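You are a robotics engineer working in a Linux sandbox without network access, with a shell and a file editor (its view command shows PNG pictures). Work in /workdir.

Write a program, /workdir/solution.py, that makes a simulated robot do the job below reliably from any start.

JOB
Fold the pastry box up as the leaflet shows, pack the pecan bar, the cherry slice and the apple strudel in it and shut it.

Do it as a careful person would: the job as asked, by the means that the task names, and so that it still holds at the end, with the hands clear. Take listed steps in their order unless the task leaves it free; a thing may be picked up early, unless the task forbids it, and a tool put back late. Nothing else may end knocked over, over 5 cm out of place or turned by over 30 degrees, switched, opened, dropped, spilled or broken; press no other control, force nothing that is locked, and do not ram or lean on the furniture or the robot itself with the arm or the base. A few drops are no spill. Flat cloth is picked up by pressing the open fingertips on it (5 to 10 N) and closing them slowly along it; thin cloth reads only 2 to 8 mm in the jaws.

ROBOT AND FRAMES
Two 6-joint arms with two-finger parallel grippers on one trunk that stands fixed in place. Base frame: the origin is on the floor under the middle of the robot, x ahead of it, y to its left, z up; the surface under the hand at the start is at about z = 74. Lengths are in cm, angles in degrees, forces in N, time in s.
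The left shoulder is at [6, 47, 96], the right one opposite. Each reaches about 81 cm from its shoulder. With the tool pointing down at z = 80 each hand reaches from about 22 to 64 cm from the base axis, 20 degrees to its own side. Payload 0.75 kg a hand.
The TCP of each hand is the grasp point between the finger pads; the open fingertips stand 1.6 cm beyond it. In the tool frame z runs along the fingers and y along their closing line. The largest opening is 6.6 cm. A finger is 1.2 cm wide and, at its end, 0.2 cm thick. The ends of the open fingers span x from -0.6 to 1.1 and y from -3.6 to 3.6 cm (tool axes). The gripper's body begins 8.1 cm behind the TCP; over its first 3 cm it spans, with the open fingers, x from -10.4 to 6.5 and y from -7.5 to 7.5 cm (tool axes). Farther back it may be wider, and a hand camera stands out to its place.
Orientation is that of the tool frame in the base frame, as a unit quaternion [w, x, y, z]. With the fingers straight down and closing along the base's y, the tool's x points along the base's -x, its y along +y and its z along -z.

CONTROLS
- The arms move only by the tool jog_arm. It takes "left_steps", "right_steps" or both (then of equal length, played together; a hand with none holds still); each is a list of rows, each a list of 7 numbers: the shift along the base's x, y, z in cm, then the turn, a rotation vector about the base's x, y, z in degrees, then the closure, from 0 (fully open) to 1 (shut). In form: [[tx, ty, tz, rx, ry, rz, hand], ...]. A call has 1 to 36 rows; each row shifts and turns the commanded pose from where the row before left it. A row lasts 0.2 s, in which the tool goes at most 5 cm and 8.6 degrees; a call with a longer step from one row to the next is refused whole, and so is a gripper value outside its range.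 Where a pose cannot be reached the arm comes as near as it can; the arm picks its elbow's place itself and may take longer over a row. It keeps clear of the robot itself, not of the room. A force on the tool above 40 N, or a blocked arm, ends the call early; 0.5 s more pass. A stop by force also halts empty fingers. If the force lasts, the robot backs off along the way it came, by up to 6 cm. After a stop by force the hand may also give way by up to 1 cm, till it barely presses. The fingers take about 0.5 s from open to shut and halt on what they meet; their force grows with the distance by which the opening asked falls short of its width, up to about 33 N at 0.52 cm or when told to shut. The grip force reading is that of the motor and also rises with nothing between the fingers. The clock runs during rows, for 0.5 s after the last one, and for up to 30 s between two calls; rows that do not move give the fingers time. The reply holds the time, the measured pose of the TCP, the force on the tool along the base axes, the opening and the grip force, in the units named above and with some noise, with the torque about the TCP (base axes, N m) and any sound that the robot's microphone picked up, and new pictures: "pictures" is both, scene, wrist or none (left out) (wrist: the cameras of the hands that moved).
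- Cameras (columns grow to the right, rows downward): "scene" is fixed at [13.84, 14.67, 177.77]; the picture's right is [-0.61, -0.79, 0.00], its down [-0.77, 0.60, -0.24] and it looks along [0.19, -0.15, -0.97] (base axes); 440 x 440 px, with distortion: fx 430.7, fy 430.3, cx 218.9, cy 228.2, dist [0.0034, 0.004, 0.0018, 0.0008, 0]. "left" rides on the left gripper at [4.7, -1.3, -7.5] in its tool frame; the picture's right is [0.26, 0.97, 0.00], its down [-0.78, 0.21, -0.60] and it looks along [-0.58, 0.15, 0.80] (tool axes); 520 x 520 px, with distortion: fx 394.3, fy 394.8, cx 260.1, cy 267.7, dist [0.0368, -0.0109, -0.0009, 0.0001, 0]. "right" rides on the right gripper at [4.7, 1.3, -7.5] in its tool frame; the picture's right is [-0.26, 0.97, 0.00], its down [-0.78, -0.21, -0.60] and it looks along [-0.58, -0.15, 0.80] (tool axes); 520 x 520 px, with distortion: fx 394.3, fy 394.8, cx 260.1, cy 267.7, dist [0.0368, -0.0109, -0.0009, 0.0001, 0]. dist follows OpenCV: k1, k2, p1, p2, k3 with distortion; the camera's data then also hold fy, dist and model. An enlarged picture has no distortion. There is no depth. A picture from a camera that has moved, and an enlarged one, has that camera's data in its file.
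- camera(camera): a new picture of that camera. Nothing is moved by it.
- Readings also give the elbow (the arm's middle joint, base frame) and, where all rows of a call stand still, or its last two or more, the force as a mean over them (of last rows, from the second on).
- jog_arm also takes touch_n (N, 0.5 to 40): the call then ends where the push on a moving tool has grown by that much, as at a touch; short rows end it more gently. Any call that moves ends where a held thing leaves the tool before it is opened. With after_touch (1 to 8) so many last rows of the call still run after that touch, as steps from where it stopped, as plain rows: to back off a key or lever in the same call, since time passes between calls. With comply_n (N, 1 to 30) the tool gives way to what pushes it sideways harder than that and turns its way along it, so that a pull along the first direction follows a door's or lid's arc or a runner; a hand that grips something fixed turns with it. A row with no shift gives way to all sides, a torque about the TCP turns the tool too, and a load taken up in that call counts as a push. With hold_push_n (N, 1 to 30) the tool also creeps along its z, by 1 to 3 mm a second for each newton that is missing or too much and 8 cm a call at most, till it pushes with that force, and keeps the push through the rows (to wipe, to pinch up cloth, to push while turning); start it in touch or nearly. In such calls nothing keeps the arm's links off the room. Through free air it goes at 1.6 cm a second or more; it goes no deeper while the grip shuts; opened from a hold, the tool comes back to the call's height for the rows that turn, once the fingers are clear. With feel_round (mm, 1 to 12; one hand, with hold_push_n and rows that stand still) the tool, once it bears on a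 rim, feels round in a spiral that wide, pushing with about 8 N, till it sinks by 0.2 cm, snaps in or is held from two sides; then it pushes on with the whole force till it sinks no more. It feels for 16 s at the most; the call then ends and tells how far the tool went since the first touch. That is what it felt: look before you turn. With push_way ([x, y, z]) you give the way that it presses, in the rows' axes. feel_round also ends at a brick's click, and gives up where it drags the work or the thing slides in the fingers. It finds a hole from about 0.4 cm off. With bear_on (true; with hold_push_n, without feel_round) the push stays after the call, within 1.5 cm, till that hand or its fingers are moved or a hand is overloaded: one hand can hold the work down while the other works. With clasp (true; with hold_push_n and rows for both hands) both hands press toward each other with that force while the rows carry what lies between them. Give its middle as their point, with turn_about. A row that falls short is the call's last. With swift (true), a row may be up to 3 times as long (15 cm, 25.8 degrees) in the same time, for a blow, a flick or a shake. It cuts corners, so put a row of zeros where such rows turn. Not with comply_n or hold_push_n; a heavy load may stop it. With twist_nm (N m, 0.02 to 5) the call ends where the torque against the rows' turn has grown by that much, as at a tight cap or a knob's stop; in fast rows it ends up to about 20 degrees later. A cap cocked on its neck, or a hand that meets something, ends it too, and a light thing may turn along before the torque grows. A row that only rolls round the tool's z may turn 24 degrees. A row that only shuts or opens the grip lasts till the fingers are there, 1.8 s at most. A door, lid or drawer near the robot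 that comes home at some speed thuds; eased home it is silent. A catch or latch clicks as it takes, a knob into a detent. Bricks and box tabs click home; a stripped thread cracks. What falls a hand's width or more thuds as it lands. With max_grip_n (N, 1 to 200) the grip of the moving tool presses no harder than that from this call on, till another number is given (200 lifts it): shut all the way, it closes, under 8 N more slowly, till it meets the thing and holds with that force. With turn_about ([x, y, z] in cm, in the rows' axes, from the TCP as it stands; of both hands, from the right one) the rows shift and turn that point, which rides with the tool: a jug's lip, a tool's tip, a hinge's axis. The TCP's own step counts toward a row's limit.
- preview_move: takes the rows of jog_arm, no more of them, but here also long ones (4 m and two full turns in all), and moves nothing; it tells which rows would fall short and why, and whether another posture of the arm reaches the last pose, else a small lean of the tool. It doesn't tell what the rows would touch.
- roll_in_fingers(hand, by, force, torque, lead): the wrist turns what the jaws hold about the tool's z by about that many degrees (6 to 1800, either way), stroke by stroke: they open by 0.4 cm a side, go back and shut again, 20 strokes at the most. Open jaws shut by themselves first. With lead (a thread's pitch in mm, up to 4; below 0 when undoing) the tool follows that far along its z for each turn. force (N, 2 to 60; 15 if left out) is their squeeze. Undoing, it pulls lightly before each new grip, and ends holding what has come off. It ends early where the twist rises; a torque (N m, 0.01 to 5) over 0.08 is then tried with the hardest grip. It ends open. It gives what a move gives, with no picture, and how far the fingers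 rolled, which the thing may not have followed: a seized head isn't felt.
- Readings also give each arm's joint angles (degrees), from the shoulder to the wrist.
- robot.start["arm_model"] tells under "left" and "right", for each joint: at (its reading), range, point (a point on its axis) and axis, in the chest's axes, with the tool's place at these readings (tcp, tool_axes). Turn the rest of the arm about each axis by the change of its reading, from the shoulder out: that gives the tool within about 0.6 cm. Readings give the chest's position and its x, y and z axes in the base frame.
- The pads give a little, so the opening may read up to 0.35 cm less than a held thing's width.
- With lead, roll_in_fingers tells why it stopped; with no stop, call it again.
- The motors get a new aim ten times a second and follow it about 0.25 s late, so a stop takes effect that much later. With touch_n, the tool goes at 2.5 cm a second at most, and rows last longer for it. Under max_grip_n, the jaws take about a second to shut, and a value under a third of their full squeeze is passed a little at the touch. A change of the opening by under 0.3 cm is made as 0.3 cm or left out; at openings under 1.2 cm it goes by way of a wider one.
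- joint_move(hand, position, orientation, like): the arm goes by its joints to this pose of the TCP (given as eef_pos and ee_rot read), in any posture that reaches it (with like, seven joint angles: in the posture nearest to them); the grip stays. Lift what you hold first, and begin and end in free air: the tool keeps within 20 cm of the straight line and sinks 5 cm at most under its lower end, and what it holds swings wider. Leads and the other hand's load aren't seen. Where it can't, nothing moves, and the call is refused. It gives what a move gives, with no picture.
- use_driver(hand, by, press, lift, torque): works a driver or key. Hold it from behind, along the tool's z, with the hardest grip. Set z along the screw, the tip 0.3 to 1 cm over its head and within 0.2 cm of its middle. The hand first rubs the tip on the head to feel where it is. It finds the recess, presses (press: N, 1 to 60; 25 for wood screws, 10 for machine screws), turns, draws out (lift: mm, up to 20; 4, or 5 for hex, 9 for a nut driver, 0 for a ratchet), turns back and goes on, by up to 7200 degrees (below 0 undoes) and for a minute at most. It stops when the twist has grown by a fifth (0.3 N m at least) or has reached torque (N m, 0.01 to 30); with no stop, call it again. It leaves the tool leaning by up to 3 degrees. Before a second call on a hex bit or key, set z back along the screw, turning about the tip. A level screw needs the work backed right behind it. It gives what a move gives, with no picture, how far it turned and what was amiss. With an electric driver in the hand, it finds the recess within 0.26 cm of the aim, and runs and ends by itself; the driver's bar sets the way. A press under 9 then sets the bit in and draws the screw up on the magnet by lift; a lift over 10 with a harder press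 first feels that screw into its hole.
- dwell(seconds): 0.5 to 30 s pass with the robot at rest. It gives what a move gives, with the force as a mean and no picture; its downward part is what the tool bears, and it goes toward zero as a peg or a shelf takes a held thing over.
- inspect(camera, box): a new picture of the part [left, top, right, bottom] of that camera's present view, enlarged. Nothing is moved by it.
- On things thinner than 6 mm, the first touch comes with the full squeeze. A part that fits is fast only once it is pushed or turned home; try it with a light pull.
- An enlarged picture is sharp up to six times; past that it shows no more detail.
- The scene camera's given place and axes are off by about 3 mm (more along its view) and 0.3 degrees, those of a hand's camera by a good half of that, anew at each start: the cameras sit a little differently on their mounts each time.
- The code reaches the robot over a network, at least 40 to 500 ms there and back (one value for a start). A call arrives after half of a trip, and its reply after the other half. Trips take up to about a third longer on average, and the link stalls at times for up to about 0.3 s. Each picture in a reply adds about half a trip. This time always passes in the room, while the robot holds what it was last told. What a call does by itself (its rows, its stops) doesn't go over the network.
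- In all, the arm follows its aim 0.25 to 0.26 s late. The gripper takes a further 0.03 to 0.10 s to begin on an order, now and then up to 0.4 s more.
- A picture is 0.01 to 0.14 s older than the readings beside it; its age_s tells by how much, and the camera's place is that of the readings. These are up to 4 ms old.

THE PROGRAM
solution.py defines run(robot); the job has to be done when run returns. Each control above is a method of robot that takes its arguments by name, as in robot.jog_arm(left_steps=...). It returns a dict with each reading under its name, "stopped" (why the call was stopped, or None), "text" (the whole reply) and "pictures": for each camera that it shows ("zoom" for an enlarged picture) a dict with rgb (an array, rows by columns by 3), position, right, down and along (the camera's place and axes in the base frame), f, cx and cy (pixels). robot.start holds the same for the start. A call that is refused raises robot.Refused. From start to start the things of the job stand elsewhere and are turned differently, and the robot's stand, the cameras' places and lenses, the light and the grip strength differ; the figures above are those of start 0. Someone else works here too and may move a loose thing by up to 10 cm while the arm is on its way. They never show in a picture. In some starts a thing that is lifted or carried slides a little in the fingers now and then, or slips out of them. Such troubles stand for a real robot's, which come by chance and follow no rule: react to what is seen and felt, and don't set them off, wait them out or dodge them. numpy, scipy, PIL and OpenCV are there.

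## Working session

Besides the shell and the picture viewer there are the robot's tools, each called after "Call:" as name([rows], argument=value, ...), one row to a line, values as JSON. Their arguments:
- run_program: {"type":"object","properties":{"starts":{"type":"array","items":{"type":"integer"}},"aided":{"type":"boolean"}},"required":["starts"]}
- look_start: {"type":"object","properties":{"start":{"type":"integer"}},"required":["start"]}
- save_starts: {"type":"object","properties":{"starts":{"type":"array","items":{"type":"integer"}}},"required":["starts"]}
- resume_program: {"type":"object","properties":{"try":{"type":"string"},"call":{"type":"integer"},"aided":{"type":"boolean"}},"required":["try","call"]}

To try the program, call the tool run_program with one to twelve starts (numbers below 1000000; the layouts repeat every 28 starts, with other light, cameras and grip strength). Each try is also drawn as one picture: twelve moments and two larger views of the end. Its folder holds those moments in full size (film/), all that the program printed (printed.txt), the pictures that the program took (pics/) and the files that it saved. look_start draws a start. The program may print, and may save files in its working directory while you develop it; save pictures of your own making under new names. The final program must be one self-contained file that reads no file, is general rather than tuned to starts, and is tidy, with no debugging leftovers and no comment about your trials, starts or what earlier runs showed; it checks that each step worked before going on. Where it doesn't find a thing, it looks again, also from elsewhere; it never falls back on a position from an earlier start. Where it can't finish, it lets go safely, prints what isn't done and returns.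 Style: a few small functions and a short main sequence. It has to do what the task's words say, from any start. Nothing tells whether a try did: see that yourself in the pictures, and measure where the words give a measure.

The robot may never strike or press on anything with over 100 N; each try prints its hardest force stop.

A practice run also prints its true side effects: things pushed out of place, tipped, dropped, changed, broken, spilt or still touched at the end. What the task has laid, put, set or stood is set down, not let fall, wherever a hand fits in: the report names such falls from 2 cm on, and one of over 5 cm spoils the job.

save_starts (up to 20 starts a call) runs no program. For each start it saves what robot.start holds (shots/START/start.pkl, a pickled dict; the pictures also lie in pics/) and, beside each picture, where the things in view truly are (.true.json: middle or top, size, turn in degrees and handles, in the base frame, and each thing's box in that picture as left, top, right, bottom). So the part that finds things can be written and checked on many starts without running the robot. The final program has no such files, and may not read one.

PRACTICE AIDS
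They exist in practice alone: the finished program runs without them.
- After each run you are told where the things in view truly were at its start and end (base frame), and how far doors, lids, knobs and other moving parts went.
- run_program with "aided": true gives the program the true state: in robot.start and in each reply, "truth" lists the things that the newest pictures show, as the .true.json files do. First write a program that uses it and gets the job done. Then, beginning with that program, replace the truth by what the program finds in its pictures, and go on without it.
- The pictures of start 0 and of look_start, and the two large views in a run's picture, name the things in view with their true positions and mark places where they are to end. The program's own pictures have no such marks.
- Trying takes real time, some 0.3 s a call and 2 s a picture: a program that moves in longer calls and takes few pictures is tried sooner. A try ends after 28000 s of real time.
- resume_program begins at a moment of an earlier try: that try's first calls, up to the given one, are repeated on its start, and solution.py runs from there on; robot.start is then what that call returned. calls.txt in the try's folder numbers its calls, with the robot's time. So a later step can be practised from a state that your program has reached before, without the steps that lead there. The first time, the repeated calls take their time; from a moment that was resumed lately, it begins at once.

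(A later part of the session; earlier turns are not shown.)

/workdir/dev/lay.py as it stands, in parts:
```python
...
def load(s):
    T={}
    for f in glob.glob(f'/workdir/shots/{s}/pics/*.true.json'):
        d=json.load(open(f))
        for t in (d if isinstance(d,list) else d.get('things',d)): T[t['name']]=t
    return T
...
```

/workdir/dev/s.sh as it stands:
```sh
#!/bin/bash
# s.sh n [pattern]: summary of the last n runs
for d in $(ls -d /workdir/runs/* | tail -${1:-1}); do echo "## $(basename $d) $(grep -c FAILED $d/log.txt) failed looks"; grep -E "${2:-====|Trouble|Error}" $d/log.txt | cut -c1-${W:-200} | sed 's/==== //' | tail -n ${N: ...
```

Call:
run_program(starts=[2,12,4,3], aided=true)

```text
start 2: the program ran to its end; ended at 1002 s after 525 calls; force stops 0; side effects: bake box is still touched; bake box front is still touched; bake box inner is still touched; picture: runs/075_start2/film.png
truly, at the start (base frame, cm): pastry box middle [39.3, 11.8, 74.1], turned -11.0 degrees; pecan bar middle [43.8, -25.0, 75.6], turned 165.0 degrees; pastry box inside top [39.3, 11.9, 74.3], turned -11.0 degrees; cherry slice middle [36.6, -23.2, 75.5], turned 165.0 degrees; apple strudel middle [29.5, -21.4, 75.8], turned 163.0 degrees; baking tray middle [36.6, -23.2, 74.5], turned 166.0 degrees; pastry box left front ear middle [26.7, 2.6, 74.1], turned to -0.0 degrees (shut 90.0, open 0.0); pastry box left side middle [28.8, 13.8, 74.1], turned to 0.0 degrees (shut 90.0, open 0.0); pastry box front wall middle [37.2, 0.8, 74.1], turned to -0.0 degrees (shut 90.0, open 0.0); pastry box wall top middle [36.7, -1.7, 74.1], turned to -0.0 degrees (shut 90.0, open 0.0); pastry box inner wall middle [36.2, -4.2, 74.1], turned to -0.0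 degrees (shut 90.0, open 0.0); pastry box left back ear middle [31.0, 24.7, 74.1], turned to 0.0 degrees (shut 90.0, open 0.0); pastry box right front ear middle [47.6, -1.5, 74.1], turned to -0.0 degrees (shut 90.0, open 0.0); pastry box back wall middle [41.4, 22.7, 74.1], turned to -0.0 degrees (shut 90.0, open 0.0); pastry box right side middle [49.8, 9.7, 74.1], turned to 0.0 degrees (shut 90.0, open 0.0); pastry box right back ear middle [51.9, 20.7, 74.1], turned to 0.0 degrees (shut 90.0, open 0.0)
truly, at the end (base frame, cm): pastry box middle [38.9, 9.7, 74.3], turned 0.0 degrees; pecan bar middle [43.8, -25.0, 75.6], turned 165.0 degrees; pastry box inside top [38.9, 9.9, 74.4], turned 0.0 degrees; cherry slice middle [36.6, -23.2, 75.5], turned 165.0 degrees; apple strudel middle [29.5, -21.4, 75.8], turned 163.0 degrees; pastry box right front ear middle [44.6, 1.1, 76.5], turned to 89.7 degrees (shut 90.0, open 0.0); pastry box inner wall middle [39.0, 1.4, 76.7], turned to 112.4 degrees (shut 90.0, open 0.0); pastry box front wall middle [39.0, 0.7, 76.4], turned to 90.1 degrees (shut 90.0, open 0.0); pastry box wall top middle [39.0, 1.0, 78.8], turned to 67.6 degrees (shut 90.0, open 0.0); pastry box back wall middle [38.9, 20.9, 74.4], turned to -1.1 degrees (shut 90.0, open 0.0); pastry box left back ear middle [33.0, 18.0, 76.8], turned to 93.3 degrees (shut 90.0, open 0.0); pastry box right back ear middle [44.8, 18.1, 76.8], turned to 93.4 degrees (shut 90.0, open 0.0); pastry box left front ear middle [33.3, 1.0, 76.5], turned to 89.7 degrees (shut 90.0, open 0.0); pastry box left side middle [30.5, 9.6, 76.6], turned to 88.2 degrees (shut 90.0, open 0.0); pastry box right side middle [47.4, 9.7, 76.6], turned to 88.2 degrees (shut 90.0, open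 0.0); pastry box lid middle [38.9, 31.5, 74.3], turned to -0.7 degrees (shut 90.0, open 0.0)
truly, parts that move: pastry box left front ear turns from 90 (shut) to 0 (open) degrees: -0 at the start, -2.5 to 172 on the way, 89.7 at the end; pastry box left side turns from 90 (shut) to 0 (open) degrees: 0 at the start, 0 to 135.6 on the way, 88.2 at the end; pastry box front wall turns from 90 (shut) to 0 (open) degrees: -0 at the start, -0.1 to 92.2 on the way, 90.1 at the end; pastry box wall top turns from 90 (shut) to 0 (open) degrees: -0 at the start, -0 to 68.4 on the way, 67.6 at the end; pastry box inner wall turns from 90 (shut) to 0 (open) degrees: -0 at the start, -0 to 123.6 on the way, 112.4 at the end; pastry box left back ear turns from 90 (shut) to 0 (open) degrees: 0 at the start, -2.5 to 172 on the way, 93.3 at the end; pastry box right front ear turns from 90 (shut) to 0 (open) degrees: -0 at the start, -0 to 172 on the way, 89.7 at the end; pastry box back wall turns from 90 (shut) to 0 (open) degrees: -0 at the start, -1.6 to 0.2 on the way, -1.1 at the end

start 12: the program ran to its end; ended at 1333 s after 675 calls; force stops 0; side effects: none; picture: runs/075_start12/film.png
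truly, at the start (base frame, cm): pastry box middle [46.0, 18.5, 74.1], turned -2.0 degrees; pecan bar middle [42.7, -21.4, 75.6], turned 134.0 degrees; pastry box inside top [46.0, 18.6, 74.3], turned -2.0 degrees; cherry slice middle [37.5, -16.1, 75.5], turned 134.0 degrees; apple strudel middle [32.4, -10.8, 75.8], turned 132.0 degrees; baking tray middle [37.5, -16.1, 74.5], turned 134.0 degrees; pastry box left side middle [35.3, 18.9, 74.1], turned to 0.0 degrees (shut 90.0, open 0.0); pastry box left front ear middle [34.9, 7.5, 74.1], turned to -0.0 degrees (shut 90.0, open 0.0); pastry box front wall middle [45.5, 7.3, 74.1], turned to -0.0 degrees (shut 90.0, open 0.0); pastry box wall top middle [45.4, 4.7, 74.1], turned to -0.0 degrees (shut 90.0, open 0.0); pastry box left back ear middle [35.8, 30.0, 74.1], turned to 0.0 degrees (shut 90.0, open 0.0); pastry box inner wall middle [45.3, 2.2, 74.1], turned to -0.0 degrees (shut 90.0, open 0.0); pastry box back wall middle [46.4, 29.6, 74.1], turned to -0.0 degrees (shut 90.0, open 0.0); pastry box right side middle [56.6, 18.0, 74.1], turned to 0.0 degrees (shut 90.0, open 0.0); pastry box right front ear middle [56.2, 6.6, 74.1], turned to -0.0 degrees (shut 90.0, open 0.0); pastry box left lid wing middle [37.2, 41.0, 74.1], turned to 0.0 degrees (shut 90.0, open 0.0)
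truly, at the end (base frame, cm): pastry box middle [45.6, 9.0, 74.2], turned -7.0 degrees; pecan bar middle [42.7, -21.4, 75.6], turned 134.0 degrees; pastry box inside top [45.6, 9.2, 74.3], turned -7.0 degrees; cherry slice middle [37.5, -16.1, 75.5], turned 134.0 degrees; apple strudel middle [32.4, -10.8, 75.8], turned 132.0 degrees; pastry box lid flap middle [49.3, 38.9, 76.0], turned to 93.9 degrees (shut 90.0, open 0.0); pastry box left lid wing middle [40.7, 31.9, 75.9], turned to 97.7 degrees (shut 90.0, open 0.0); pastry box lid middle [48.3, 30.7, 74.1], turned to 0.0 degrees (shut 90.0, open 0.0); pastry box right lid wing middle [57.9, 29.8, 74.2], turned to 0.1 degrees (shut 90.0, open 0.0); pastry box back wall middle [47.0, 20.1, 74.2], turned to -0.0 degrees (shut 90.0, open 0.0); pastry box left back ear middle [40.8, 18.1, 76.4], turned to 94.1 degrees (shut 90.0, open 0.0); pastry box right back ear middle [52.5, 16.6, 76.5], turned to 93.2 degrees (shut 90.0, open 0.0); box leaflet middle [71.2, 19.7, 87.3], turned -98.0 degrees; pastry box left side middle [37.2, 10.0, 76.4], turned to 88.9 degrees (shut 90.0, open 0.0); pastry box right side middle [54.0, 7.9, 76.4], turned to 88.6 degrees (shut 90.0, open 0.0); pastry box wall top middle [44.5, 0.5, 78.7], turned to 77.7 degrees (shut 90.0, open 0.0)
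truly, parts that move: pastry box left side turns from 90 (shut) to 0 (open) degrees: 0 at the start, 0 to 136.7 on the way, 88.9 at the end; pastry box left front ear turns from 90 (shut) to 0 (open) degrees: -0 at the start, -4.4 to 172 on the way, 89.6 at the end; pastry box front wall turns from 90 (shut) to 0 (open) degrees: -0 at the start, -0.1 to 90.7 on the way, 89.5 at the end; pastry box wall top turns from 90 (shut) to 0 (open) degrees: -0 at the start, -0 to 79.7 on the way, 77.7 at the end; pastry box left back ear turns from 90 (shut) to 0 (open) degrees: 0 at the start, -4.4 to 172 on the way, 94.1 at the end; pastry box inner wall turns from 90 (shut) to 0 (open) degrees: -0 at the start, -0 to 128.1 on the way, 101.2 at the end; pastry box back wall turns from 90 (shut) to 0 (open) degrees: -0 at the start, -2.8 to 0.1 on the way, -0 at the end; pastry box right side turns from 90 (shut) to 0 (open) degrees: 0 at the start, 0 to 134.6 on the way, 88.6 at the end

start 4: the program ran to its end; ended at 1320 s after 738 calls; force stops 1, the hardest at 40 N; side effects: none; picture: runs/075_start4/film.png
truly, at the start (base frame, cm): pastry box middle [31.2, 8.5, 74.1], turned -6.0 degrees; pecan bar middle [42.4, -25.1, 75.6], turned 4.0 degrees; pastry box inside top [31.2, 8.7, 74.3], turned -6.0 degrees; cherry slice middle [49.8, -24.6, 75.5], turned 4.0 degrees; apple strudel middle [57.2, -24.0, 75.8], turned 2.0 degrees; baking tray middle [49.8, -24.6, 74.5], turned 4.0 degrees; pastry box right side middle [41.8, 7.4, 74.1], turned to 0.0 degrees (shut 90.0, open 0.0); pastry box front wall middle [30.1, -2.6, 74.1], turned to -0.0 degrees (shut 90.0, open 0.0); pastry box back wall middle [32.4, 19.6, 74.1], turned to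 -0.0 degrees (shut 90.0, open 0.0); pastry box right front ear middle [40.7, -4.0, 74.1], turned to -0.0 degrees (shut 90.0, open 0.0); pastry box right back ear middle [43.0, 18.5, 74.1], turned to 0.0 degrees (shut 90.0, open 0.0); pastry box wall top middle [29.8, -5.2, 74.1], turned to -0.0 degrees (shut 90.0, open 0.0); pastry box left side middle [20.6, 9.6, 74.1], turned to 0.0 degrees (shut 90.0, open 0.0); pastry box inner wall middle [29.6, -7.7, 74.1], turned to -0.0 degrees (shut 90.0, open 0.0); pastry box left back ear middle [21.8, 20.6, 74.1], turned to 0.0 degrees (shut 90.0, open 0.0); pastry box left front ear middle [19.5, -1.8, 74.1], turned to -0.0 degrees (shut 90.0, open 0.0)
truly, at the end (base frame, cm): pastry box middle [43.0, 3.3, 74.2], turned 0.0 degrees; pecan bar middle [42.4, -25.1, 75.6], turned 4.0 degrees; cherry slice middle [49.8, -24.6, 75.5], turned 4.0 degrees; apple strudel middle [57.2, -24.0, 75.8], turned 2.0 degrees; pastry box lid flap middle [43.1, 33.4, 76.0], turned to 93.4 degrees (shut 90.0, open 0.0); pastry box lid middle [43.1, 25.1, 74.1], turned to 0.1 degrees (shut 90.0, open 0.0); pastry box left lid wing middle [33.4, 25.4, 74.2], turned to 0.2 degrees (shut 90.0, open 0.0); pastry box back wall middle [43.0, 14.5, 74.2], turned to -0.1 degrees (shut 90.0, open 0.0); pastry box right lid wing middle [52.8, 25.4, 74.2], turned to 0.1 degrees (shut 90.0, open 0.0); pastry box left back ear middle [37.1, 11.7, 76.4], turned to 93.5 degrees (shut 90.0, open 0.0); pastry box right back ear middle [48.9, 11.6, 76.5], turned to 94.0 degrees (shut 90.0, open 0.0); pastry box left side middle [34.5, 3.3, 76.4], turned to 88.8 degrees (shut 90.0, open 0.0); pastry box right side middle [51.4, 3.2, 76.4], turned to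 88.8 degrees (shut 90.0, open 0.0); box leaflet middle [70.3, 12.9, 87.3], turned -81.0 degrees; baking tray middle [49.8, -24.6, 74.5], turned 4.0 degrees
truly, parts that move: pastry box right side turns from 90 (shut) to 0 (open) degrees: 0 at the start, 0 to 129.8 on the way, 88.8 at the end; pastry box front wall turns from 90 (shut) to 0 (open) degrees: -0 at the start, -0.1 to 94.9 on the way, 89.4 at the end; pastry box back wall turns from 90 (shut) to 0 (open) degrees: -0 at the start, -1.4 to 0.4 on the way, -0.1 at the end; pastry box right front ear turns from 90 (shut) to 0 (open) degrees: -0 at the start, -1.4 to 172 on the way, 89.6 at the end; pastry box right back ear turns from 90 (shut) to 0 (open) degrees: 0 at the start, -1.4 to 172 on the way, 94 at the end; pastry box wall top turns from 90 (shut) to 0 (open) degrees: -0 at the start, -0 to 83.9 on the way, 82.1 at the end; pastry box left side turns from 90 (shut) to 0 (open) degrees: 0 at the start, 0 to 130.8 on the way, 88.8 at the end; pastry box inner wall turns from 90 (shut) to 0 (open) degrees: -0 at the start, -0.1 to 128 on the way, 96.9 at the end

start 3: the program ran to its end; ended at 1247 s after 760 calls; force stops 3, the hardest at 48 N; side effects: none; picture: runs/075_start3/film.png
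truly, at the start (base frame, cm): pastry box middle [40.9, 9.1, 74.1], turned -43.0 degrees; pecan bar middle [57.4, -26.8, 75.6], turned -139.0 degrees; pastry box inside top [41.0, 9.2, 74.3], turned -43.0 degrees; cherry slice middle [51.9, -31.7, 75.5], turned -139.0 degrees; apple strudel middle [46.3, -36.6, 75.8], turned -141.0 degrees; pastry box wall top middle [31.5, -0.9, 74.1], turned to -0.0 degrees (shut 90.0, open 0.0); pastry box inner wall middle [29.7, -2.8, 74.1], turned to -0.0 degrees (shut 90.0, open 0.0); pastry box front wall middle [33.3, 1.0, 74.1], turned to -0.0 degrees (shut 90.0, open 0.0); pastry box left front ear middle [25.3, 8.1, 74.1], turned to -0.0 degrees (shut 90.0, open 0.0); pastry box right front ear middle [40.8, -6.5, 74.1], turned to -0.0 degrees (shut 90.0, open 0.0); pastry box left side middle [33.2, 16.4, 74.1], turned to 0.0 degrees (shut 90.0, open 0.0); pastry box right side middle [48.7, 1.8, 74.1], turned to 0.0 degrees (shut 90.0, open 0.0); baking tray middle [51.9, -31.7, 74.5], turned -138.0 degrees; pastry box back wall middle [48.6, 17.2, 74.1], turned to -0.0 degrees (shut 90.0, open 0.0); pastry box left back ear middle [40.8, 24.5, 74.1], turned to 0.0 degrees (shut 90.0, open 0.0); pastry box right back ear middle [56.3, 9.9, 74.1], turned to 0.0 degrees (shut 90.0, open 0.0)
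truly, at the end (base frame, cm): pastry box middle [38.6, 2.7, 74.2], turned 0.0 degrees; pecan bar middle [57.4, -26.8, 75.6], turned -139.0 degrees; pastry box inside top [38.6, 2.8, 74.3], turned 0.0 degrees; cherry slice middle [51.9, -31.7, 75.5], turned -139.0 degrees; apple strudel middle [46.3, -36.6, 75.8], turned -141.0 degrees; pastry box right lid wing middle [47.9, 24.8, 75.3], turned to 40.0 degrees (shut 90.0, open 0.0); pastry box lid middle [38.6, 24.5, 74.1], turned to 0.0 degrees (shut 90.0, open 0.0); pastry box lid flap middle [38.6, 32.7, 76.0], turned to 94.9 degrees (shut 90.0, open 0.0); pastry box left lid wing middle [30.5, 24.8, 75.9], turned to 87.0 degrees (shut 90.0, open 0.0); pastry box back wall middle [38.6, 13.8, 74.2], turned to -0.0 degrees (shut 90.0, open 0.0); pastry box right back ear middle [44.5, 11.0, 76.5], turned to 93.9 degrees (shut 90.0, open 0.0); pastry box left back ear middle [32.7, 11.1, 76.4], turned to 93.7 degrees (shut 90.0, open 0.0); pastry box right side middle [47.0, 2.6, 76.4], turned to 88.6 degrees (shut 90.0, open 0.0); pastry box left side middle [30.1, 2.7, 76.4], turned to 88.8 degrees (shut 90.0, open 0.0); pastry box wall top middle [38.6, -5.9, 78.7], turned to 78.3 degrees (shut 90.0, open 0.0); pastry box inner wall middle [38.6, -5.6, 76.6], turned to 100.6 degrees (shut 90.0, open 0.0)
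truly, parts that move: pastry box wall top turns from 90 (shut) to 0 (open) degrees: -0 at the start, -0 to 80.1 on the way, 78.3 at the end; pastry box inner wall turns from 90 (shut) to 0 (open) degrees: -0 at the start, -0 to 122.4 on the way, 100.6 at the end; pastry box front wall turns from 90 (shut) to 0 (open) degrees: -0 at the start, -0.1 to 90.6 on the way, 89.5 at the end; pastry box left front ear turns from 90 (shut) to 0 (open) degrees: -0 at the start, -1.3 to 172 on the way, 89.6 at the end; pastry box right front ear turns from 90 (shut) to 0 (open) degrees: -0 at the start, -2.5 to 172 on the way, 89.6 at the end; pastry box left side turns from 90 (shut) to 0 (open) degrees: 0 at the start, 0 to 134.8 on the way, 88.8 at the end; pastry box right side turns from 90 (shut) to 0 (open) degrees: 0 at the start, 0 to 135.7 on the way, 88.6 at the end; pastry box back wall turns from 90 (shut) to 0 (open) degrees: -0 at the start, -1.5 to 0.4 on the way, -0 at the end
```

```bash
cd /workdir/dev; N=14 W=170 ./s.sh 4 '====|Trouble|Error|lock_front|in crease|in fold|in room|in press'
```

```text
## 075_start12 0 failed looks
get_bearings call 19 t=36.9  @46.0,18.5,-2
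fold_sides call 188 t=342.1 left=77.3 right=76.0 @37.0,20.1,-10
fold_all_ears call 334 t=675.6 inner=28.1 left=74.8 LFE=94.2 LBE=94.5 right=76.3 RFE=95.2 RBE=93.6 @39.5,19.4,-11
lifted call 348 t=709.7 front=37.9 inner=29.0 left=74.8 LFE=94.2 LBE=94.5 right=76.3 RFE=95.2 RBE=93.6 @39.6,19.5,-10
placed call 364 t=748.3 front=37.2 inner=28.9 left=78.2 LFE=94.2 LBE=94.5 right=76.2 RFE=95.1 RBE=93.5 @38.7,12.6,0
fold_front call 418 t=876.1 front=89.5 top=77.9 inner=101.0 left=89.0 LFE=89.6 LBE=94.4 right=88.8 RFE=89.6 RBE=93.5 @38.6,12.5,0
  File "solution.py", line 1475, in crease_lid
  File "solution.py", line 1084, in crease
    raise Trouble(f'the {name} panel does not stay up')
<run_path>.Trouble: the left wing panel does not stay up
end call 675 t 1332.7 front=89.5 top=77.7 inner=101.2 flap=93.9 left=88.9 LFE=89.6 LBE=94.1 LW=97.7 right=88.6 RFE=89.6 RBE=93.2 @45.6,9.0,-7
## 075_start2 0 failed looks
get_bearings call 16 t=30.2  @39.3,11.8,-11
fold_sides call 177 t=307.6 left=77.3 right=73.2 @37.6,14.5,-10
fold_all_ears call 353 t=663.2 inner=21.9 left=75.8 LFE=93.6 LBE=93.4 right=73.5 RFE=94.6 RBE=93.6 @39.8,14.7,-10
lifted call 368 t=696.5 front=36.3 inner=23.8 left=75.7 LFE=93.6 LBE=93.4 right=73.5 RFE=94.5 RBE=93.6 @40.2,14.9,-8
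placed call 384 t=731.6 front=35.7 inner=23.8 left=78.0 LFE=93.5 LBE=93.4 right=73.4 RFE=94.4 RBE=93.5 @38.5,9.8,1
  File "solution.py", line 1466, in fold_front
    lock_front(cell)
  File "solution.py", line 1254, in lock_front
    raise Trouble(f'the {self.hand} hand cannot reach')
<run_path>.Trouble: the right hand cannot reach
end call 525 t 1002.3 front=90.1 top=67.6 inner=112.4 left=88.2 LFE=89.7 LBE=93.3 right=88.2 RFE=89.7 RBE=93.4 @38.9,9.7,0 z74.3 tilt1
## 075_start3 0 failed looks
get_bearings call 16 t=27.3  @40.9,9.1,-43
fold_sides call 185 t=285.4 left=75.7 right=74.4 @37.8,14.9,-10
fold_all_ears call 331 t=573.6 inner=27.1 left=75.1 LFE=93.6 LBE=94.1 right=74.1 RFE=93.4 RBE=94.4 @39.4,14.6,-11
lifted call 344 t=603.1 front=40.6 inner=28.1 left=75.1 LFE=93.6 LBE=94.1 right=74.1 RFE=93.4 RBE=94.4 @39.5,14.7,-11
placed call 360 t=635.7 front=39.8 inner=28.0 left=76.5 LFE=93.6 LBE=94.1 right=74.1 RFE=93.3 RBE=94.3 @38.9,10.2,0
fold_front call 414 t=747.3 front=89.5 top=78.4 inner=100.5 left=88.8 LFE=89.6 LBE=94.0 right=88.8 RFE=89.6 RBE=94.2 @38.9,10.1,0
  File "solution.py", line 1475, in crease_lid
  File "solution.py", line 1084, in crease
    raise Trouble(f'the {name} panel does not stay up')
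<run_path>.Trouble: the right wing panel does not stay up
end call 760 t 1247.2 front=89.5 top=78.3 inner=100.6 flap=94.9 left=88.8 LFE=89.6 LBE=93.7 LW=87.0 right=88.6 RFE=89.6 RBE=93.9 RW=40.0 @38.6,2.7,0
## 075_start4 0 failed looks
get_bearings call 16 t=29.5  @31.2,8.5,-6
fold_sides call 229 t=386.1 left=74.7 right=72.0 @36.6,15.1,-9
fold_all_ears call 375 t=693.6 inner=19.0 left=73.9 LFE=94.1 LBE=93.8 right=72.3 RFE=93.9 RBE=94.4 @39.9,14.4,-11
lifted call 387 t=724.6 front=40.7 inner=22.3 left=73.9 LFE=94.1 LBE=93.7 right=72.2 RFE=93.8 RBE=94.3 @40.3,14.7,-9
placed call 403 t=759.0 front=39.9 inner=22.2 left=75.5 LFE=94.0 LBE=93.7 right=72.1 RFE=93.7 RBE=94.2 @39.3,10.0,1
fold_front call 480 t=917.5 front=89.4 top=82.2 inner=96.8 left=89.0 LFE=89.6 LBE=93.7 right=88.9 RFE=89.6 RBE=94.2 @39.4,9.7,0
  File "solution.py", line 1475, in crease_lid
  File "solution.py", line 1084, in crease
    raise Trouble(f'the {name} panel does not stay up')
<run_path>.Trouble: the left wing panel does not stay up
end call 738 t 1319.4 front=89.4 top=82.1 inner=96.9 flap=93.4 left=88.8 LFE=89.6 LBE=93.5 right=88.8 RFE=89.6 RBE=94.0 @43.0,3.3,0
```

```bash
cd /workdir/runs; awk '/==== placed/,0' 075_start2/log.txt | cut -c1-150 | sed -n '9,85p'
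```

```text
392l 0.1,5.9,0.6 e0.1,-0.1,0.3 F-7,5,11 w0.21/0   
393l 0.2,5.9,0.6 e0.2,-0.1,0.3 F-7,5,28 w0.16/0   
394r -3.4,-13.8,19.2 e-0.1,-0.1,0.2 F-9,-15,-3 w6.57/0   
395   look28 q=0.53 219 [219, 219, 219, 218] step [ 0.1 -0.1 -0.2  0.2 -0.   0. ] err [ 0.1  0.3 -0.4] front=27±1(36) top=5±4(1) inner=36±4(24)
396r 2.9,-19.3,9.7 e-0.1,0.1,0.2 F10,8,-4 w6.57/0   
397r 3.0,-19.3,8.0 e0.0,0.1,0.4 F1,1,4 w6.57/0   
398r 3.0,-19.4,7.8 e0.0,0.0,0.2 F0,0,3 w4.97/0   
399r 3.2,-18.6,4.3 e0.2,-0.1,0.3 F-5,-5,5 w4.97/0   
400r 3.0,-18.4,4.1 e0.0,0.1,0.1 F-7,-6,2 w4.97/0   
401r 3.1,-14.1,6.9 e0.1,-0.2,-0.1 F-3,-6,1 w4.95/0  front=61.0 inner=25.5 
402r 3.2,-11.3,7.5 e0.2,-0.3,0.0 F-8,-9,2 w4.32/0  front=74.5 top=4.7 inner=30.8 
403r 3.3,-9.4,7.1 e0.3,-0.1,0.2 F-7,-10,3 w4.62/0  front=85.5 top=6.4 inner=35.4 
404r 3.3,-8.3,6.4 e0.3,0.1,0.5 F-6,-8,5 w4.93/0  front=91.1 top=8.5 inner=41.4 RFE=94.8 
405r 3.2,-7.7,4.7 e0.2,0.2,0.3 F-2,-5,10 w5.02/4  front=92.2 top=12.2 inner=66.5 LFE=99.2 right=75.8 RFE=100.5 
406r 3.2,-7.8,4.0 e0.2,0.2,-0.3 F0,0,11 w5.03/4  front=91.1 top=11.3 inner=79.9 left=78.2 LFE=98.4 right=78.2 RFE=99.7 
407r 3.2,-7.9,3.9 e0.2,0.1,-0.5 F6,5,12 w5.03/4  top=10.7 inner=83.6 left=79.1 right=79.1 
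408r 3.2,-8.0,3.7 e0.2,0.0,-0.6 F-2,-1,12 w5.06/4  front=90.3 top=9.6 inner=88.8 left=79.9 LFE=96.8 right=80.1 RFE=98.1 
409r 3.2,-8.5,2.8 e0.2,-0.5,-1.5 F7,5,7 w5.02/4  front=87.3 top=10.0 inner=107.7 left=82.7 LFE=89.0 right=83.1 RFE=89.5 
410r 2.8,-7.9,2.2 e-0.2,0.1,-0.3 F-7,-8,6 w3.51/1  front=89.9 top=11.4 inner=121.7 left=84.5 LFE=89.6 right=84.5 
411r 2.8,-8.3,1.7 e-0.2,0.2,0.2 F-8,-12,10 w1.59/10  front=90.5 top=41.1 inner=123.6 left=86.9 LFE=89.9 right=86.9 RFE=89.9 
412r 2.7,-8.6,1.4 e-0.3,-0.1,-0.1 F-8,-11,10 w0.86/23  top=56.5 inner=122.2 left=87.5 right=87.5 
413l 0.2,5.8,0.6 e0.3,-0.2,0.3 F-1,1,8 w0.22/1  top=58.8 inner=120.5 
414l -0.2,6.2,7.4 e-0.0,0.2,0.1 F-0,0,-6 w0.20/0  top=59.8 inner=119.6 z74.2 tilt1 
415l -9.3,-3.0,12.6 e2.7,2.1,-0.8 F3,-8,-3 w0.20/0  top=60.4 inner=119.1 z74.3 tilt1 
416l -11.7,-5.5,14.1 e-0.1,-0.3,0.4 F1,-9,-3 w0.20/0   z74.3 tilt1 
417r 2.8,-8.6,1.4 e-0.2,-0.1,-0.1 F-3,-5,9 w0.85/21   z74.3 tilt1 
418l -6.3,-8.7,6.8 e-0.1,-0.3,0.4 F-3,6,4 w0.20/0   z74.3 tilt1 
419l -6.0,-8.5,6.6 e0.2,-0.2,0.2 F-3,6,2 w0.20/0   z74.3 tilt1 
420l -6.0,-8.3,6.4 e0.2,0.0,0.0 F1,-1,2 w0.20/0   z74.3 tilt1 
421l -6.1,-8.3,6.3 e0.1,0.1,-0.1 F1,-1,2 w0.20/0   z74.3 tilt1 
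422l -6.3,-8.2,5.3 e-0.1,0.2,0.1 F-2,4,7 w0.20/0   z74.4 tilt1 
423l -6.3,-8.3,5.2 e-0.1,0.1,0.0 F-1,2,14 w0.07/0  top=61.9 inner=117.7 z74.6 tilt3 
424l -6.3,-8.2,4.9 e-0.1,0.2,-0.3 F-1,-0,18 w0.39/6  top=62.6 inner=117.1 z74.6 tilt3 
425l -6.3,-8.2,4.9 e-0.1,0.2,-0.3 F0,-2,19 w0.40/6  top=63.0 inner=116.7 z74.6 tilt3 
426l -6.3,-8.2,4.9 e-0.1,0.2,-0.3 F-1,-2,19 w0.40/7  top=63.3 inner=116.4 z74.5 tilt2 
427l -6.3,-8.1,4.9 e-0.1,0.2,-0.3 F-1,-0,18 w0.40/7   z74.5 tilt2 
428l -6.3,-8.1,4.9 e-0.1,0.2,-0.3 F-1,4,18 w0.39/6  top=63.9 inner=115.8 z74.4 tilt2 
429l -6.3,-8.1,4.9 e-0.1,0.2,-0.3 F-1,4,20 w0.39/6   z74.4 tilt2 
430l -6.3,-8.1,4.9 e-0.1,0.2,-0.3 F1,4,19 w0.39/6  top=64.3 z74.4 tilt2 
431l -6.3,-8.1,4.9 e-0.1,0.2,-0.3 F-1,4,19 w0.39/7   z74.4 tilt2 
432l -5.7,-8.5,5.3 e0.5,-0.1,0.1 F-1,0,-3 w0.20/0  top=65.2 inner=114.6 z74.5 tilt2 
433l -6.0,-9.0,8.9 e0.2,-0.6,1.2 F0,-1,-5 w0.20/0  top=64.8 inner=114.9 z74.5 tilt2 
434l -6.0,-9.1,8.1 e0.2,-1.1,1.7 F-0,-1,3 w0.20/0  top=64.5 inner=115.2 z74.4 tilt2 
435l -6.3,-8.2,6.8 e-0.1,-0.2,0.4 F1,-0,3 w0.20/0   z74.4 tilt2 
436l -6.1,-7.8,6.7 e0.1,0.1,0.3 F0,-1,0 w0.20/0   z74.4 tilt2 
437l -6.1,-7.9,6.7 e0.1,0.0,0.3 F-2,5,3 w0.20/0   z74.4 tilt2 
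438l -6.0,-7.9,5.6 e0.2,0.0,0.4 F-3,6,4 w0.20/0   z74.4 tilt2 
439l -6.1,-7.8,4.8 e0.1,0.2,-0.4 F0,-1,2 w0.20/0   z74.4 tilt2 
440l -6.3,-7.4,4.3 e-0.0,0.5,-0.8 F-1,4,9 w0.09/0  top=63.6 inner=116.1 z74.3 tilt1 
441l -6.3,-7.4,4.3 e-0.1,0.5,-0.9 F-1,-1,13 w0.07/0  top=62.9 inner=116.8 z74.2 tilt1 
442l -6.3,-7.3,4.3 e-0.1,0.6,-0.9 F0,-3,15 w0.05/0  top=62.2 inner=117.4 
443l -6.3,-7.3,4.3 e-0.1,0.6,-0.9 F1,-1,15 w0.00/0   
444l -6.3,-7.3,4.2 e-0.1,0.6,-0.9 F1,1,16 w0.00/0   
445l -6.3,-7.3,4.3 e-0.1,0.6,-0.9 F0,0,18 w0.00/0   
446l -6.3,-7.3,4.3 e-0.1,0.6,-0.9 F-0,-0,17 w0.00/0   
447l -6.3,-7.3,4.2 e-0.1,0.6,-0.9 F-0,-1,17 w0.00/0   
448l -6.0,-7.8,4.7 e0.2,0.1,-0.5 F1,1,-4 w0.20/0  top=62.4 inner=117.2 
449l -5.9,-8.2,8.3 e0.3,-0.3,0.6 F0,0,-7 w0.20/0  top=62.7 inner=116.9 z74.2 tilt1 
450l -5.8,-8.9,7.3 e0.3,-0.0,0.8 F-2,6,4 w0.20/0   z74.3 tilt1 
451l -6.1,-9.3,7.4 e0.1,-0.4,1.0 F-2,7,2 w0.20/0   z74.3 tilt1 
452l -6.2,-9.1,7.2 e0.0,-0.2,0.7 F0,-2,2 w0.20/0   z74.3 tilt1 
453l -6.2,-9.1,7.1 e0.0,-0.2,0.7 F0,-1,2 w0.20/0   z74.3 tilt1 
454l -6.2,-9.1,6.1 e0.0,-0.2,0.9 F-0,-1,4 w0.20/0   z74.3 tilt1 
455l -6.4,-8.8,5.4 e-0.2,0.0,0.2 F1,1,7 w0.09/0   z74.3 tilt1 
456l -6.4,-8.8,5.4 e-0.2,0.1,0.2 F1,-0,14 w0.04/0   z74.3 tilt1 
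457l -6.4,-8.7,5.3 e-0.2,0.1,0.1 F-1,1,19 w0.00/0   z74.2 tilt1 
458l -6.4,-8.7,5.3 e-0.2,0.1,0.1 F1,-1,21 w0.00/0  top=63.8 inner=116.0 z74.3 tilt1 
459l -6.4,-8.7,5.3 e-0.2,0.1,0.1 F-1,-3,20 w0.00/0  top=64.1 inner=115.6 z74.3 tilt1 
460l -6.4,-8.7,5.3 e-0.2,0.1,0.1 F0,-5,20 w0.00/0  top=64.5 inner=115.3 @39.0,9.6,1 z74.3 tilt1 
461l -6.5,-8.7,5.3 e-0.3,0.2,0.1 F1,-5,20 w0.00/0  top=64.8 inner=115.0 z74.3 tilt1 
462l -6.5,-8.7,5.3 e-0.3,0.2,0.1 F1,-5,20 w0.00/0  top=65.2 inner=114.6 z74.3 tilt1 
463l -6.5,-8.7,5.3 e-0.3,0.2,0.1 F2,-4,21 w0.00/0  top=65.7 inner=114.2 z74.3 tilt1 
464l -6.2,-9.0,5.7 e-0.0,-0.2,0.5 F-1,3,-0 w0.20/0  top=66.6 inner=113.3 z74.3 tilt1 
465l -6.1,-9.4,8.7 e0.1,-0.6,1.0 F0,-1,-6 w0.20/0   z74.3 tilt1 
466l -6.0,-8.4,7.9 e0.2,-0.8,1.4 F2,-6,-1 w0.20/0   z74.3 tilt1 
467l -6.2,-7.7,7.3 e0.0,-0.2,0.9 F-1,-2,2 w0.20/0   z74.4 tilt1 
468l -6.1,-7.5,7.2 e0.1,-0.1,0.8 F-2,4,1 w0.20/0   z74.4 tilt1 
```

```bash
cd /workdir/runs; awk '/==== placed/,/==== fold_front/' 075_start12/log.txt | cut -c1-150 | sed -n '13,60p'
```

```text
376r 2.9,-18.9,8.4 e-0.1,0.1,0.3 F1,1,3 w6.60/0   
377r 2.9,-19.0,8.3 e-0.1,0.1,0.1 F-1,0,3 w5.00/0   
378r 2.9,-18.1,4.7 e-0.1,0.0,0.1 F-6,-6,4 w5.00/0   
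379r 3.0,-14.0,6.9 e0.1,-0.1,-0.0 F-8,-11,2 w5.00/0  front=59.6 inner=30.9 
380r 3.3,-11.2,7.6 e0.3,-0.2,0.2 F-7,-11,2 w4.36/0  front=72.0 top=4.2 inner=37.0 
381r 3.3,-9.6,7.2 e0.3,-0.3,0.3 F-8,-10,3 w4.64/0  front=79.7 top=6.4 inner=43.8 
382r 3.3,-8.3,6.4 e0.3,0.1,0.5 F-6,-9,3 w4.96/0  front=86.4 top=8.1 inner=49.4 
383r 3.2,-7.9,4.3 e0.2,0.1,-0.0 F-1,-2,8 w4.80/3  front=83.5 top=12.0 inner=81.7 right=76.8 RFE=98.5 
384r 3.2,-7.9,3.9 e0.2,0.1,-0.4 F-1,-1,12 w4.84/4  front=83.8 top=10.9 inner=88.4 left=79.3 LFE=94.6 right=79.4 RFE=99.1 
385r 3.2,-7.9,3.7 e0.2,0.1,-0.6 F1,-0,9 w4.88/4  top=10.2 inner=90.9 left=79.9 LFE=94.1 right=80.2 RFE=98.8 
386r 3.2,-7.9,3.6 e0.2,0.1,-0.7 F3,4,14 w4.88/5  inner=93.2 left=80.8 right=81.4 
387r 3.1,-8.3,2.8 e0.1,-0.3,-1.5 F3,6,7 w4.84/4  front=81.9 top=9.8 inner=107.8 left=84.8 LFE=88.3 right=86.5 RFE=92.5 
388r 3.0,-8.1,2.0 e0.0,-0.2,-0.5 F-5,-8,6 w3.52/2  front=87.3 inner=127.0 left=88.4 LFE=89.4 right=88.4 RFE=89.4 
389r 2.9,-8.4,1.3 e-0.0,0.1,-0.2 F-8,-13,9 w1.52/8  front=90.6 top=38.3 inner=128.1 left=89.5 LFE=89.9 right=89.5 RFE=89.9 
390r 2.9,-8.6,1.2 e-0.0,-0.1,-0.4 F4,6,10 w0.96/22  top=51.6 inner=124.3 
391l 0.2,5.8,0.4 e0.2,-0.2,0.1 F-3,4,6 w0.24/0  top=57.6 inner=121.6 
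392l -0.1,6.0,7.3 e-0.0,0.0,0.0 F0,0,-5 w0.24/0  top=59.4 inner=120.0 z74.3 tilt1 
393l -9.1,-2.3,12.1 e2.9,2.7,-1.3 F4,-7,-2 w0.24/0  top=60.0 inner=119.4 z74.4 tilt2 
394l -11.9,-5.6,14.0 e-0.3,-0.3,0.3 F2,-9,-3 w0.24/0   z74.4 tilt2 
395r 3.0,-8.6,1.1 e0.0,-0.1,-0.4 F4,6,10 w0.88/9   z74.2 tilt1 
396l -6.6,-8.9,6.7 e-0.4,-0.4,0.3 F-3,6,4 w0.24/0   z74.2 tilt1 
397l -6.2,-8.5,6.5 e0.0,-0.1,0.1 F-3,6,4 w0.24/0   z74.2 tilt1 
398l -6.1,-8.2,6.4 e0.1,0.1,0.0 F1,-0,2 w0.24/0   z74.2 tilt1 
399l -6.2,-8.4,6.4 e0.0,-0.0,-0.0 F0,-1,3 w0.24/0   z74.2 tilt1 
400l -6.2,-8.3,5.1 e0.0,0.1,-0.1 F-1,2,4 w0.24/0   z74.2 tilt1 
401l -6.2,-8.4,5.0 e0.0,0.0,-0.2 F1,-1,10 w0.12/0  top=60.5 inner=118.9 z74.3 tilt1 
402l -6.2,-8.4,5.0 e0.0,0.0,-0.2 F1,-1,18 w0.08/0  top=61.9 inner=117.6 z74.3 tilt1 
403l -6.3,-8.3,4.9 e-0.1,0.1,-0.3 F2,-1,19 w0.00/0  top=65.1 inner=114.7 
404l -6.3,-8.2,4.9 e-0.1,0.2,-0.3 F1,1,24 w0.00/0  top=70.9 inner=109.2 left=89.2 right=88.6 
405l -6.3,-8.2,4.8 e-0.1,0.2,-0.4 F3,-1,22 w0.00/0  top=78.5 inner=102.0 
406l -6.3,-8.2,4.8 e-0.1,0.2,-0.4 F2,-2,25 w0.00/0  top=79.4 inner=101.0  heard: click, click
407l -6.3,-8.1,4.8 e-0.1,0.0,-0.4 F6,-13,12 w0.00/0   
408l -6.3,-8.0,4.8 e-0.1,0.1,-0.4 F5,-11,13 w0.00/0   
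409l -6.4,-8.0,4.7 e-0.2,0.1,-0.5 F6,-10,13 w0.00/0   
410l -6.4,-8.0,4.9 e-0.2,0.1,-0.3 F1,-6,-8 w0.28/2  front=89.6 LFE=89.6 RFE=89.6 
411l -6.3,-8.0,7.2 e-0.1,0.1,-0.5 F1,-4,-8 w0.28/1   z75.7 tilt9 
412l -11.6,-5.5,16.1 e0.0,-0.2,0.4 F2,-8,-4 w0.24/0   z74.5 tilt2 
413r 2.8,-8.6,0.5 e-0.2,-0.1,-1.0 F1,-1,-1 w0.92/5   z74.5 tilt1 
414r 2.8,-8.6,0.4 e-0.2,-0.1,-1.1 F10,16,-3 w3.00/0  top=77.9 
415r 2.8,-8.6,0.4 e-0.2,-0.1,-1.1 F9,15,-3 w3.00/0   
416r 2.8,-8.4,9.8 e-0.1,0.1,-0.7 F1,2,-6 w3.00/0   
417r 2.7,-8.4,11.7 e-0.2,0.1,-0.6 F2,2,-6 w3.00/0   
418r -9.3,-46.2,26.3 e-0.2,0.2,-0.1 F8,4,2 w3.00/0   
==== fold_front call 418 t=876.1 front=89.5 top=77.9 inner=101.0 left=89.0 LFE=89.6 LBE=94.4 right=88.8 RFE=89.6 RBE=93.5 @38.6,12.5,0
```

```bash
cd /workdir/runs; grep -h "====" 062*/log.txt 071*/log.txt | cut -c1-200; for r in 075_start3 075_start4; do echo $r; grep -n -B7 -A12 "click" $r/log.txt | cut -c1-150; done; python3 - <<'E'
import pickle
r=pickle.load(open('075_start2/replies.pkl','rb'))
print([(k,r[k]['right_grip_force'],r[k]['right_opening']) for k in range(411,440,3)])
E
```

```text
==== shifted call 374 t=725.1 front=89.5 top=79.4 inner=99.5 left=88.7 LFE=89.6 LBE=93.8 right=88.7 RFE=89.6 RBE=93.6 @41.1,3.5,-1
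==== flap call 443 t=837.9 front=89.5 top=79.4 inner=99.5 flap=93.8 left=88.7 LFE=89.6 LBE=93.7 right=88.7 RFE=89.6 RBE=93.5 @41.3,2.6,-1
==== lw call 532 t=988.0 front=89.5 top=79.3 inner=99.6 flap=93.8 left=88.6 LFE=89.6 LBE=93.6 LW=83.7 right=88.6 RFE=89.6 RBE=93.4 @42.3,2.1,-2
==== rw call 599 t=1100.4 front=89.5 top=79.3 inner=99.7 flap=93.8 left=88.6 LFE=89.6 LBE=93.6 LW=83.6 right=88.6 RFE=89.6 RBE=93.4 RW=86.7 @42.1,1.9,-2
==== end call 599 t 1100.4 front=89.5 top=79.3 inner=99.7 flap=93.8 left=88.6 LFE=89.6 LBE=93.6 LW=83.6 right=88.6 RFE=89.6 RBE=93.4 RW=86.7 @42.1,1.9,-2
==== raised call 703 t=1284.4 front=90.5 top=79.2 inner=99.7 back=16.2 lid=-2.9 flap=93.7 left=88.7 LFE=89.6 LBE=93.6 LW=83.7 right=88.7 RFE=89.6 RBE=93.4 RW=85.6 @42.4,2.1,-1
==== shut call 725 t=1363.1 front=89.5 top=79.2 inner=99.7 back=90.7 lid=91.5 flap=93.7 left=89.6 LFE=89.6 LBE=96.7 LW=87.6 right=89.6 RFE=89.6 RBE=96.8 RW=87.6 @42.5,1.9,-1
==== shut2 call 727 t=1394.3 front=89.5 top=79.2 inner=99.7 back=90.7 lid=91.5 flap=93.7 left=89.6 LFE=89.6 LBE=96.7 LW=87.6 right=89.6 RFE=89.6 RBE=96.8 RW=87.6 @42.5,1.9,-1
==== end call 727 t 1394.3 front=89.5 top=79.2 inner=99.7 back=90.7 lid=91.5 flap=93.7 left=89.6 LFE=89.6 LBE=96.7 LW=87.6 right=89.6 RFE=89.6 RBE=96.8 RW=87.6 @42.5,1.9,-1
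075_start3
409-394l -6.0,-8.4,6.5 e0.2,0.0,0.1 F2,-2,-6 w0.12/0   
410-395l -6.2,-8.4,6.5 e-0.0,0.0,0.1 F3,-9,-6 w0.12/0   
411-396l -6.4,-8.4,5.3 e-0.2,0.1,0.1 F-1,1,3 w0.12/0   
412-397l -6.4,-8.3,5.0 e-0.2,0.2,-0.2 F1,1,7 w0.00/0   
413-398l -6.4,-8.3,4.9 e-0.2,0.2,-0.3 F2,0,14 w0.00/0  top=62.5 inner=117.1 
414-399l -6.5,-8.2,4.9 e-0.3,0.2,-0.3 F1,-5,18 w0.00/0  top=66.9 inner=113.0 
415-400l -6.5,-8.2,4.8 e-0.3,0.3,-0.4 F2,-6,21 w0.00/0  top=74.6 inner=105.7 left=88.5 right=88.5 
416:401l -6.5,-8.1,4.7 e-0.3,0.3,-0.5 F2,-2,22 w0.00/0  top=79.5 inner=101.0 left=88.8 right=88.8  heard: click, click
417-402l -6.6,-7.9,4.7 e-0.4,0.2,-0.5 F6,-13,14 w0.00/0  top=79.8 inner=100.7 
418-403l -6.6,-7.9,4.7 e-0.4,0.2,-0.5 F7,-13,15 w0.00/0   
419-404l -6.6,-7.9,4.7 e-0.4,0.2,-0.5 F7,-12,14 w0.00/0   
420-405l -6.6,-7.9,4.7 e-0.4,0.3,-0.5 F5,-11,14 w0.00/0   
421-406l -6.6,-7.9,4.9 e-0.4,0.3,-0.3 F2,-4,-6 w0.14/1  front=89.6 LFE=89.6 RFE=89.6 
422-407l -6.4,-7.7,7.5 e-0.2,0.4,-0.2 F1,1,-5 w0.12/0   z74.3 tilt1 
423-408l -11.8,-5.4,15.9 e-0.1,-0.1,0.2 F2,-8,-4 w0.12/0   z74.3 tilt1 
424-409r 2.7,-8.5,1.0 e-0.3,0.0,-0.5 F-5,-7,1 w0.90/6   z74.5 tilt1 
425-410r 2.7,-8.5,1.0 e-0.3,0.0,-0.5 F-7,-10,2 w3.00/0  top=78.4 
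426-411r 2.7,-8.5,1.1 e-0.3,0.0,-0.5 F-8,-10,1 w3.00/0   
427-412r 2.6,-8.3,9.6 e-0.3,0.2,-0.9 F1,2,-4 w3.00/0   
428-413r 2.7,-8.3,11.6 e-0.3,0.2,-0.8 F1,1,-4 w3.00/0   
075_start4
473-458l -6.1,-8.3,6.2 e0.1,0.3,-0.2 F-3,6,4 w0.21/0   
474-459l -6.3,-8.8,6.4 e-0.1,-0.1,0.0 F-3,8,3 w0.21/0   
475-460l -6.4,-8.7,6.4 e-0.2,-0.1,-0.0 F2,-5,-5 w0.21/0   
476-461l -6.1,-8.7,6.4 e0.1,-0.1,0.0 F2,-9,-5 w0.21/0   
477-462l -6.2,-8.5,5.3 e0.0,0.1,0.1 F-4,4,6 w0.18/0   
478-463l -6.2,-8.6,5.2 e0.0,0.0,0.0 F-1,5,12 w0.03/0   z74.2 tilt1 
479-464l -6.2,-8.6,5.2 e-0.0,-0.0,-0.0 F-1,-1,19 w0.00/0  top=72.4 inner=107.8 z74.3 tilt1 
480:465l -6.3,-8.5,5.0 e-0.1,0.1,-0.2 F-2,2,23 w0.00/0  top=80.7 inner=99.7 left=88.7 right=88.7  heard: click, click
481-466l -6.3,-8.5,5.1 e-0.1,-0.1,-0.1 F3,-11,14 w0.00/0  front=90.3 top=81.0 
482-467l -6.3,-8.3,5.0 e-0.1,-0.0,-0.2 F4,-6,16 w0.00/0  front=90.6 top=81.3 inner=99.2 @39.6,9.7,-1 
483-468l -6.4,-8.3,5.0 e-0.1,-0.0,-0.2 F4,-10,18 w0.00/0   
484-469l -6.4,-8.3,5.0 e-0.2,-0.0,-0.2 F4,-10,19 w0.00/0  top=81.9 inner=98.6 
485-470l -6.4,-8.3,5.0 e-0.2,-0.0,-0.2 F4,-10,19 w0.00/0  top=82.3 inner=98.2 
486-471l -6.4,-8.3,5.0 e-0.2,0.0,-0.2 F4,-9,19 w0.00/0  top=82.7 inner=97.9 
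487-472l -6.2,-8.2,5.2 e-0.0,0.1,-0.0 F1,-2,-2 w0.15/0  front=89.5 top=83.9 inner=96.7 LFE=89.6 RFE=89.6 
488-473l -6.1,-8.0,7.2 e0.1,0.3,-0.5 F1,-2,-6 w0.21/0   
489-474l -11.6,-5.1,15.7 e0.0,-0.1,0.1 F2,-9,-5 w0.21/0   
490-475r 3.2,-8.6,0.8 e0.2,-0.1,-0.7 F-9,-12,2 w0.90/7   z74.4 tilt0 
491-476r 3.2,-8.5,0.7 e0.2,-0.0,-0.8 F8,11,-2 w3.00/0  top=82.2 
492-477r 3.2,-8.6,0.7 e0.2,-0.0,-0.8 F7,10,-1 w3.00/0   
[(411, 9.6, 1.59), (414, 21.9, 0.85), (417, 21.2, 0.85), (420, 21.6, 0.85), (423, 20.9, 0.83), (426, 20.8, 0.83), (429, 21.7, 0.85), (432, 21.6, 0.83), (435, 21.4, 0.85), (438, 21.1, 0.85)]
```

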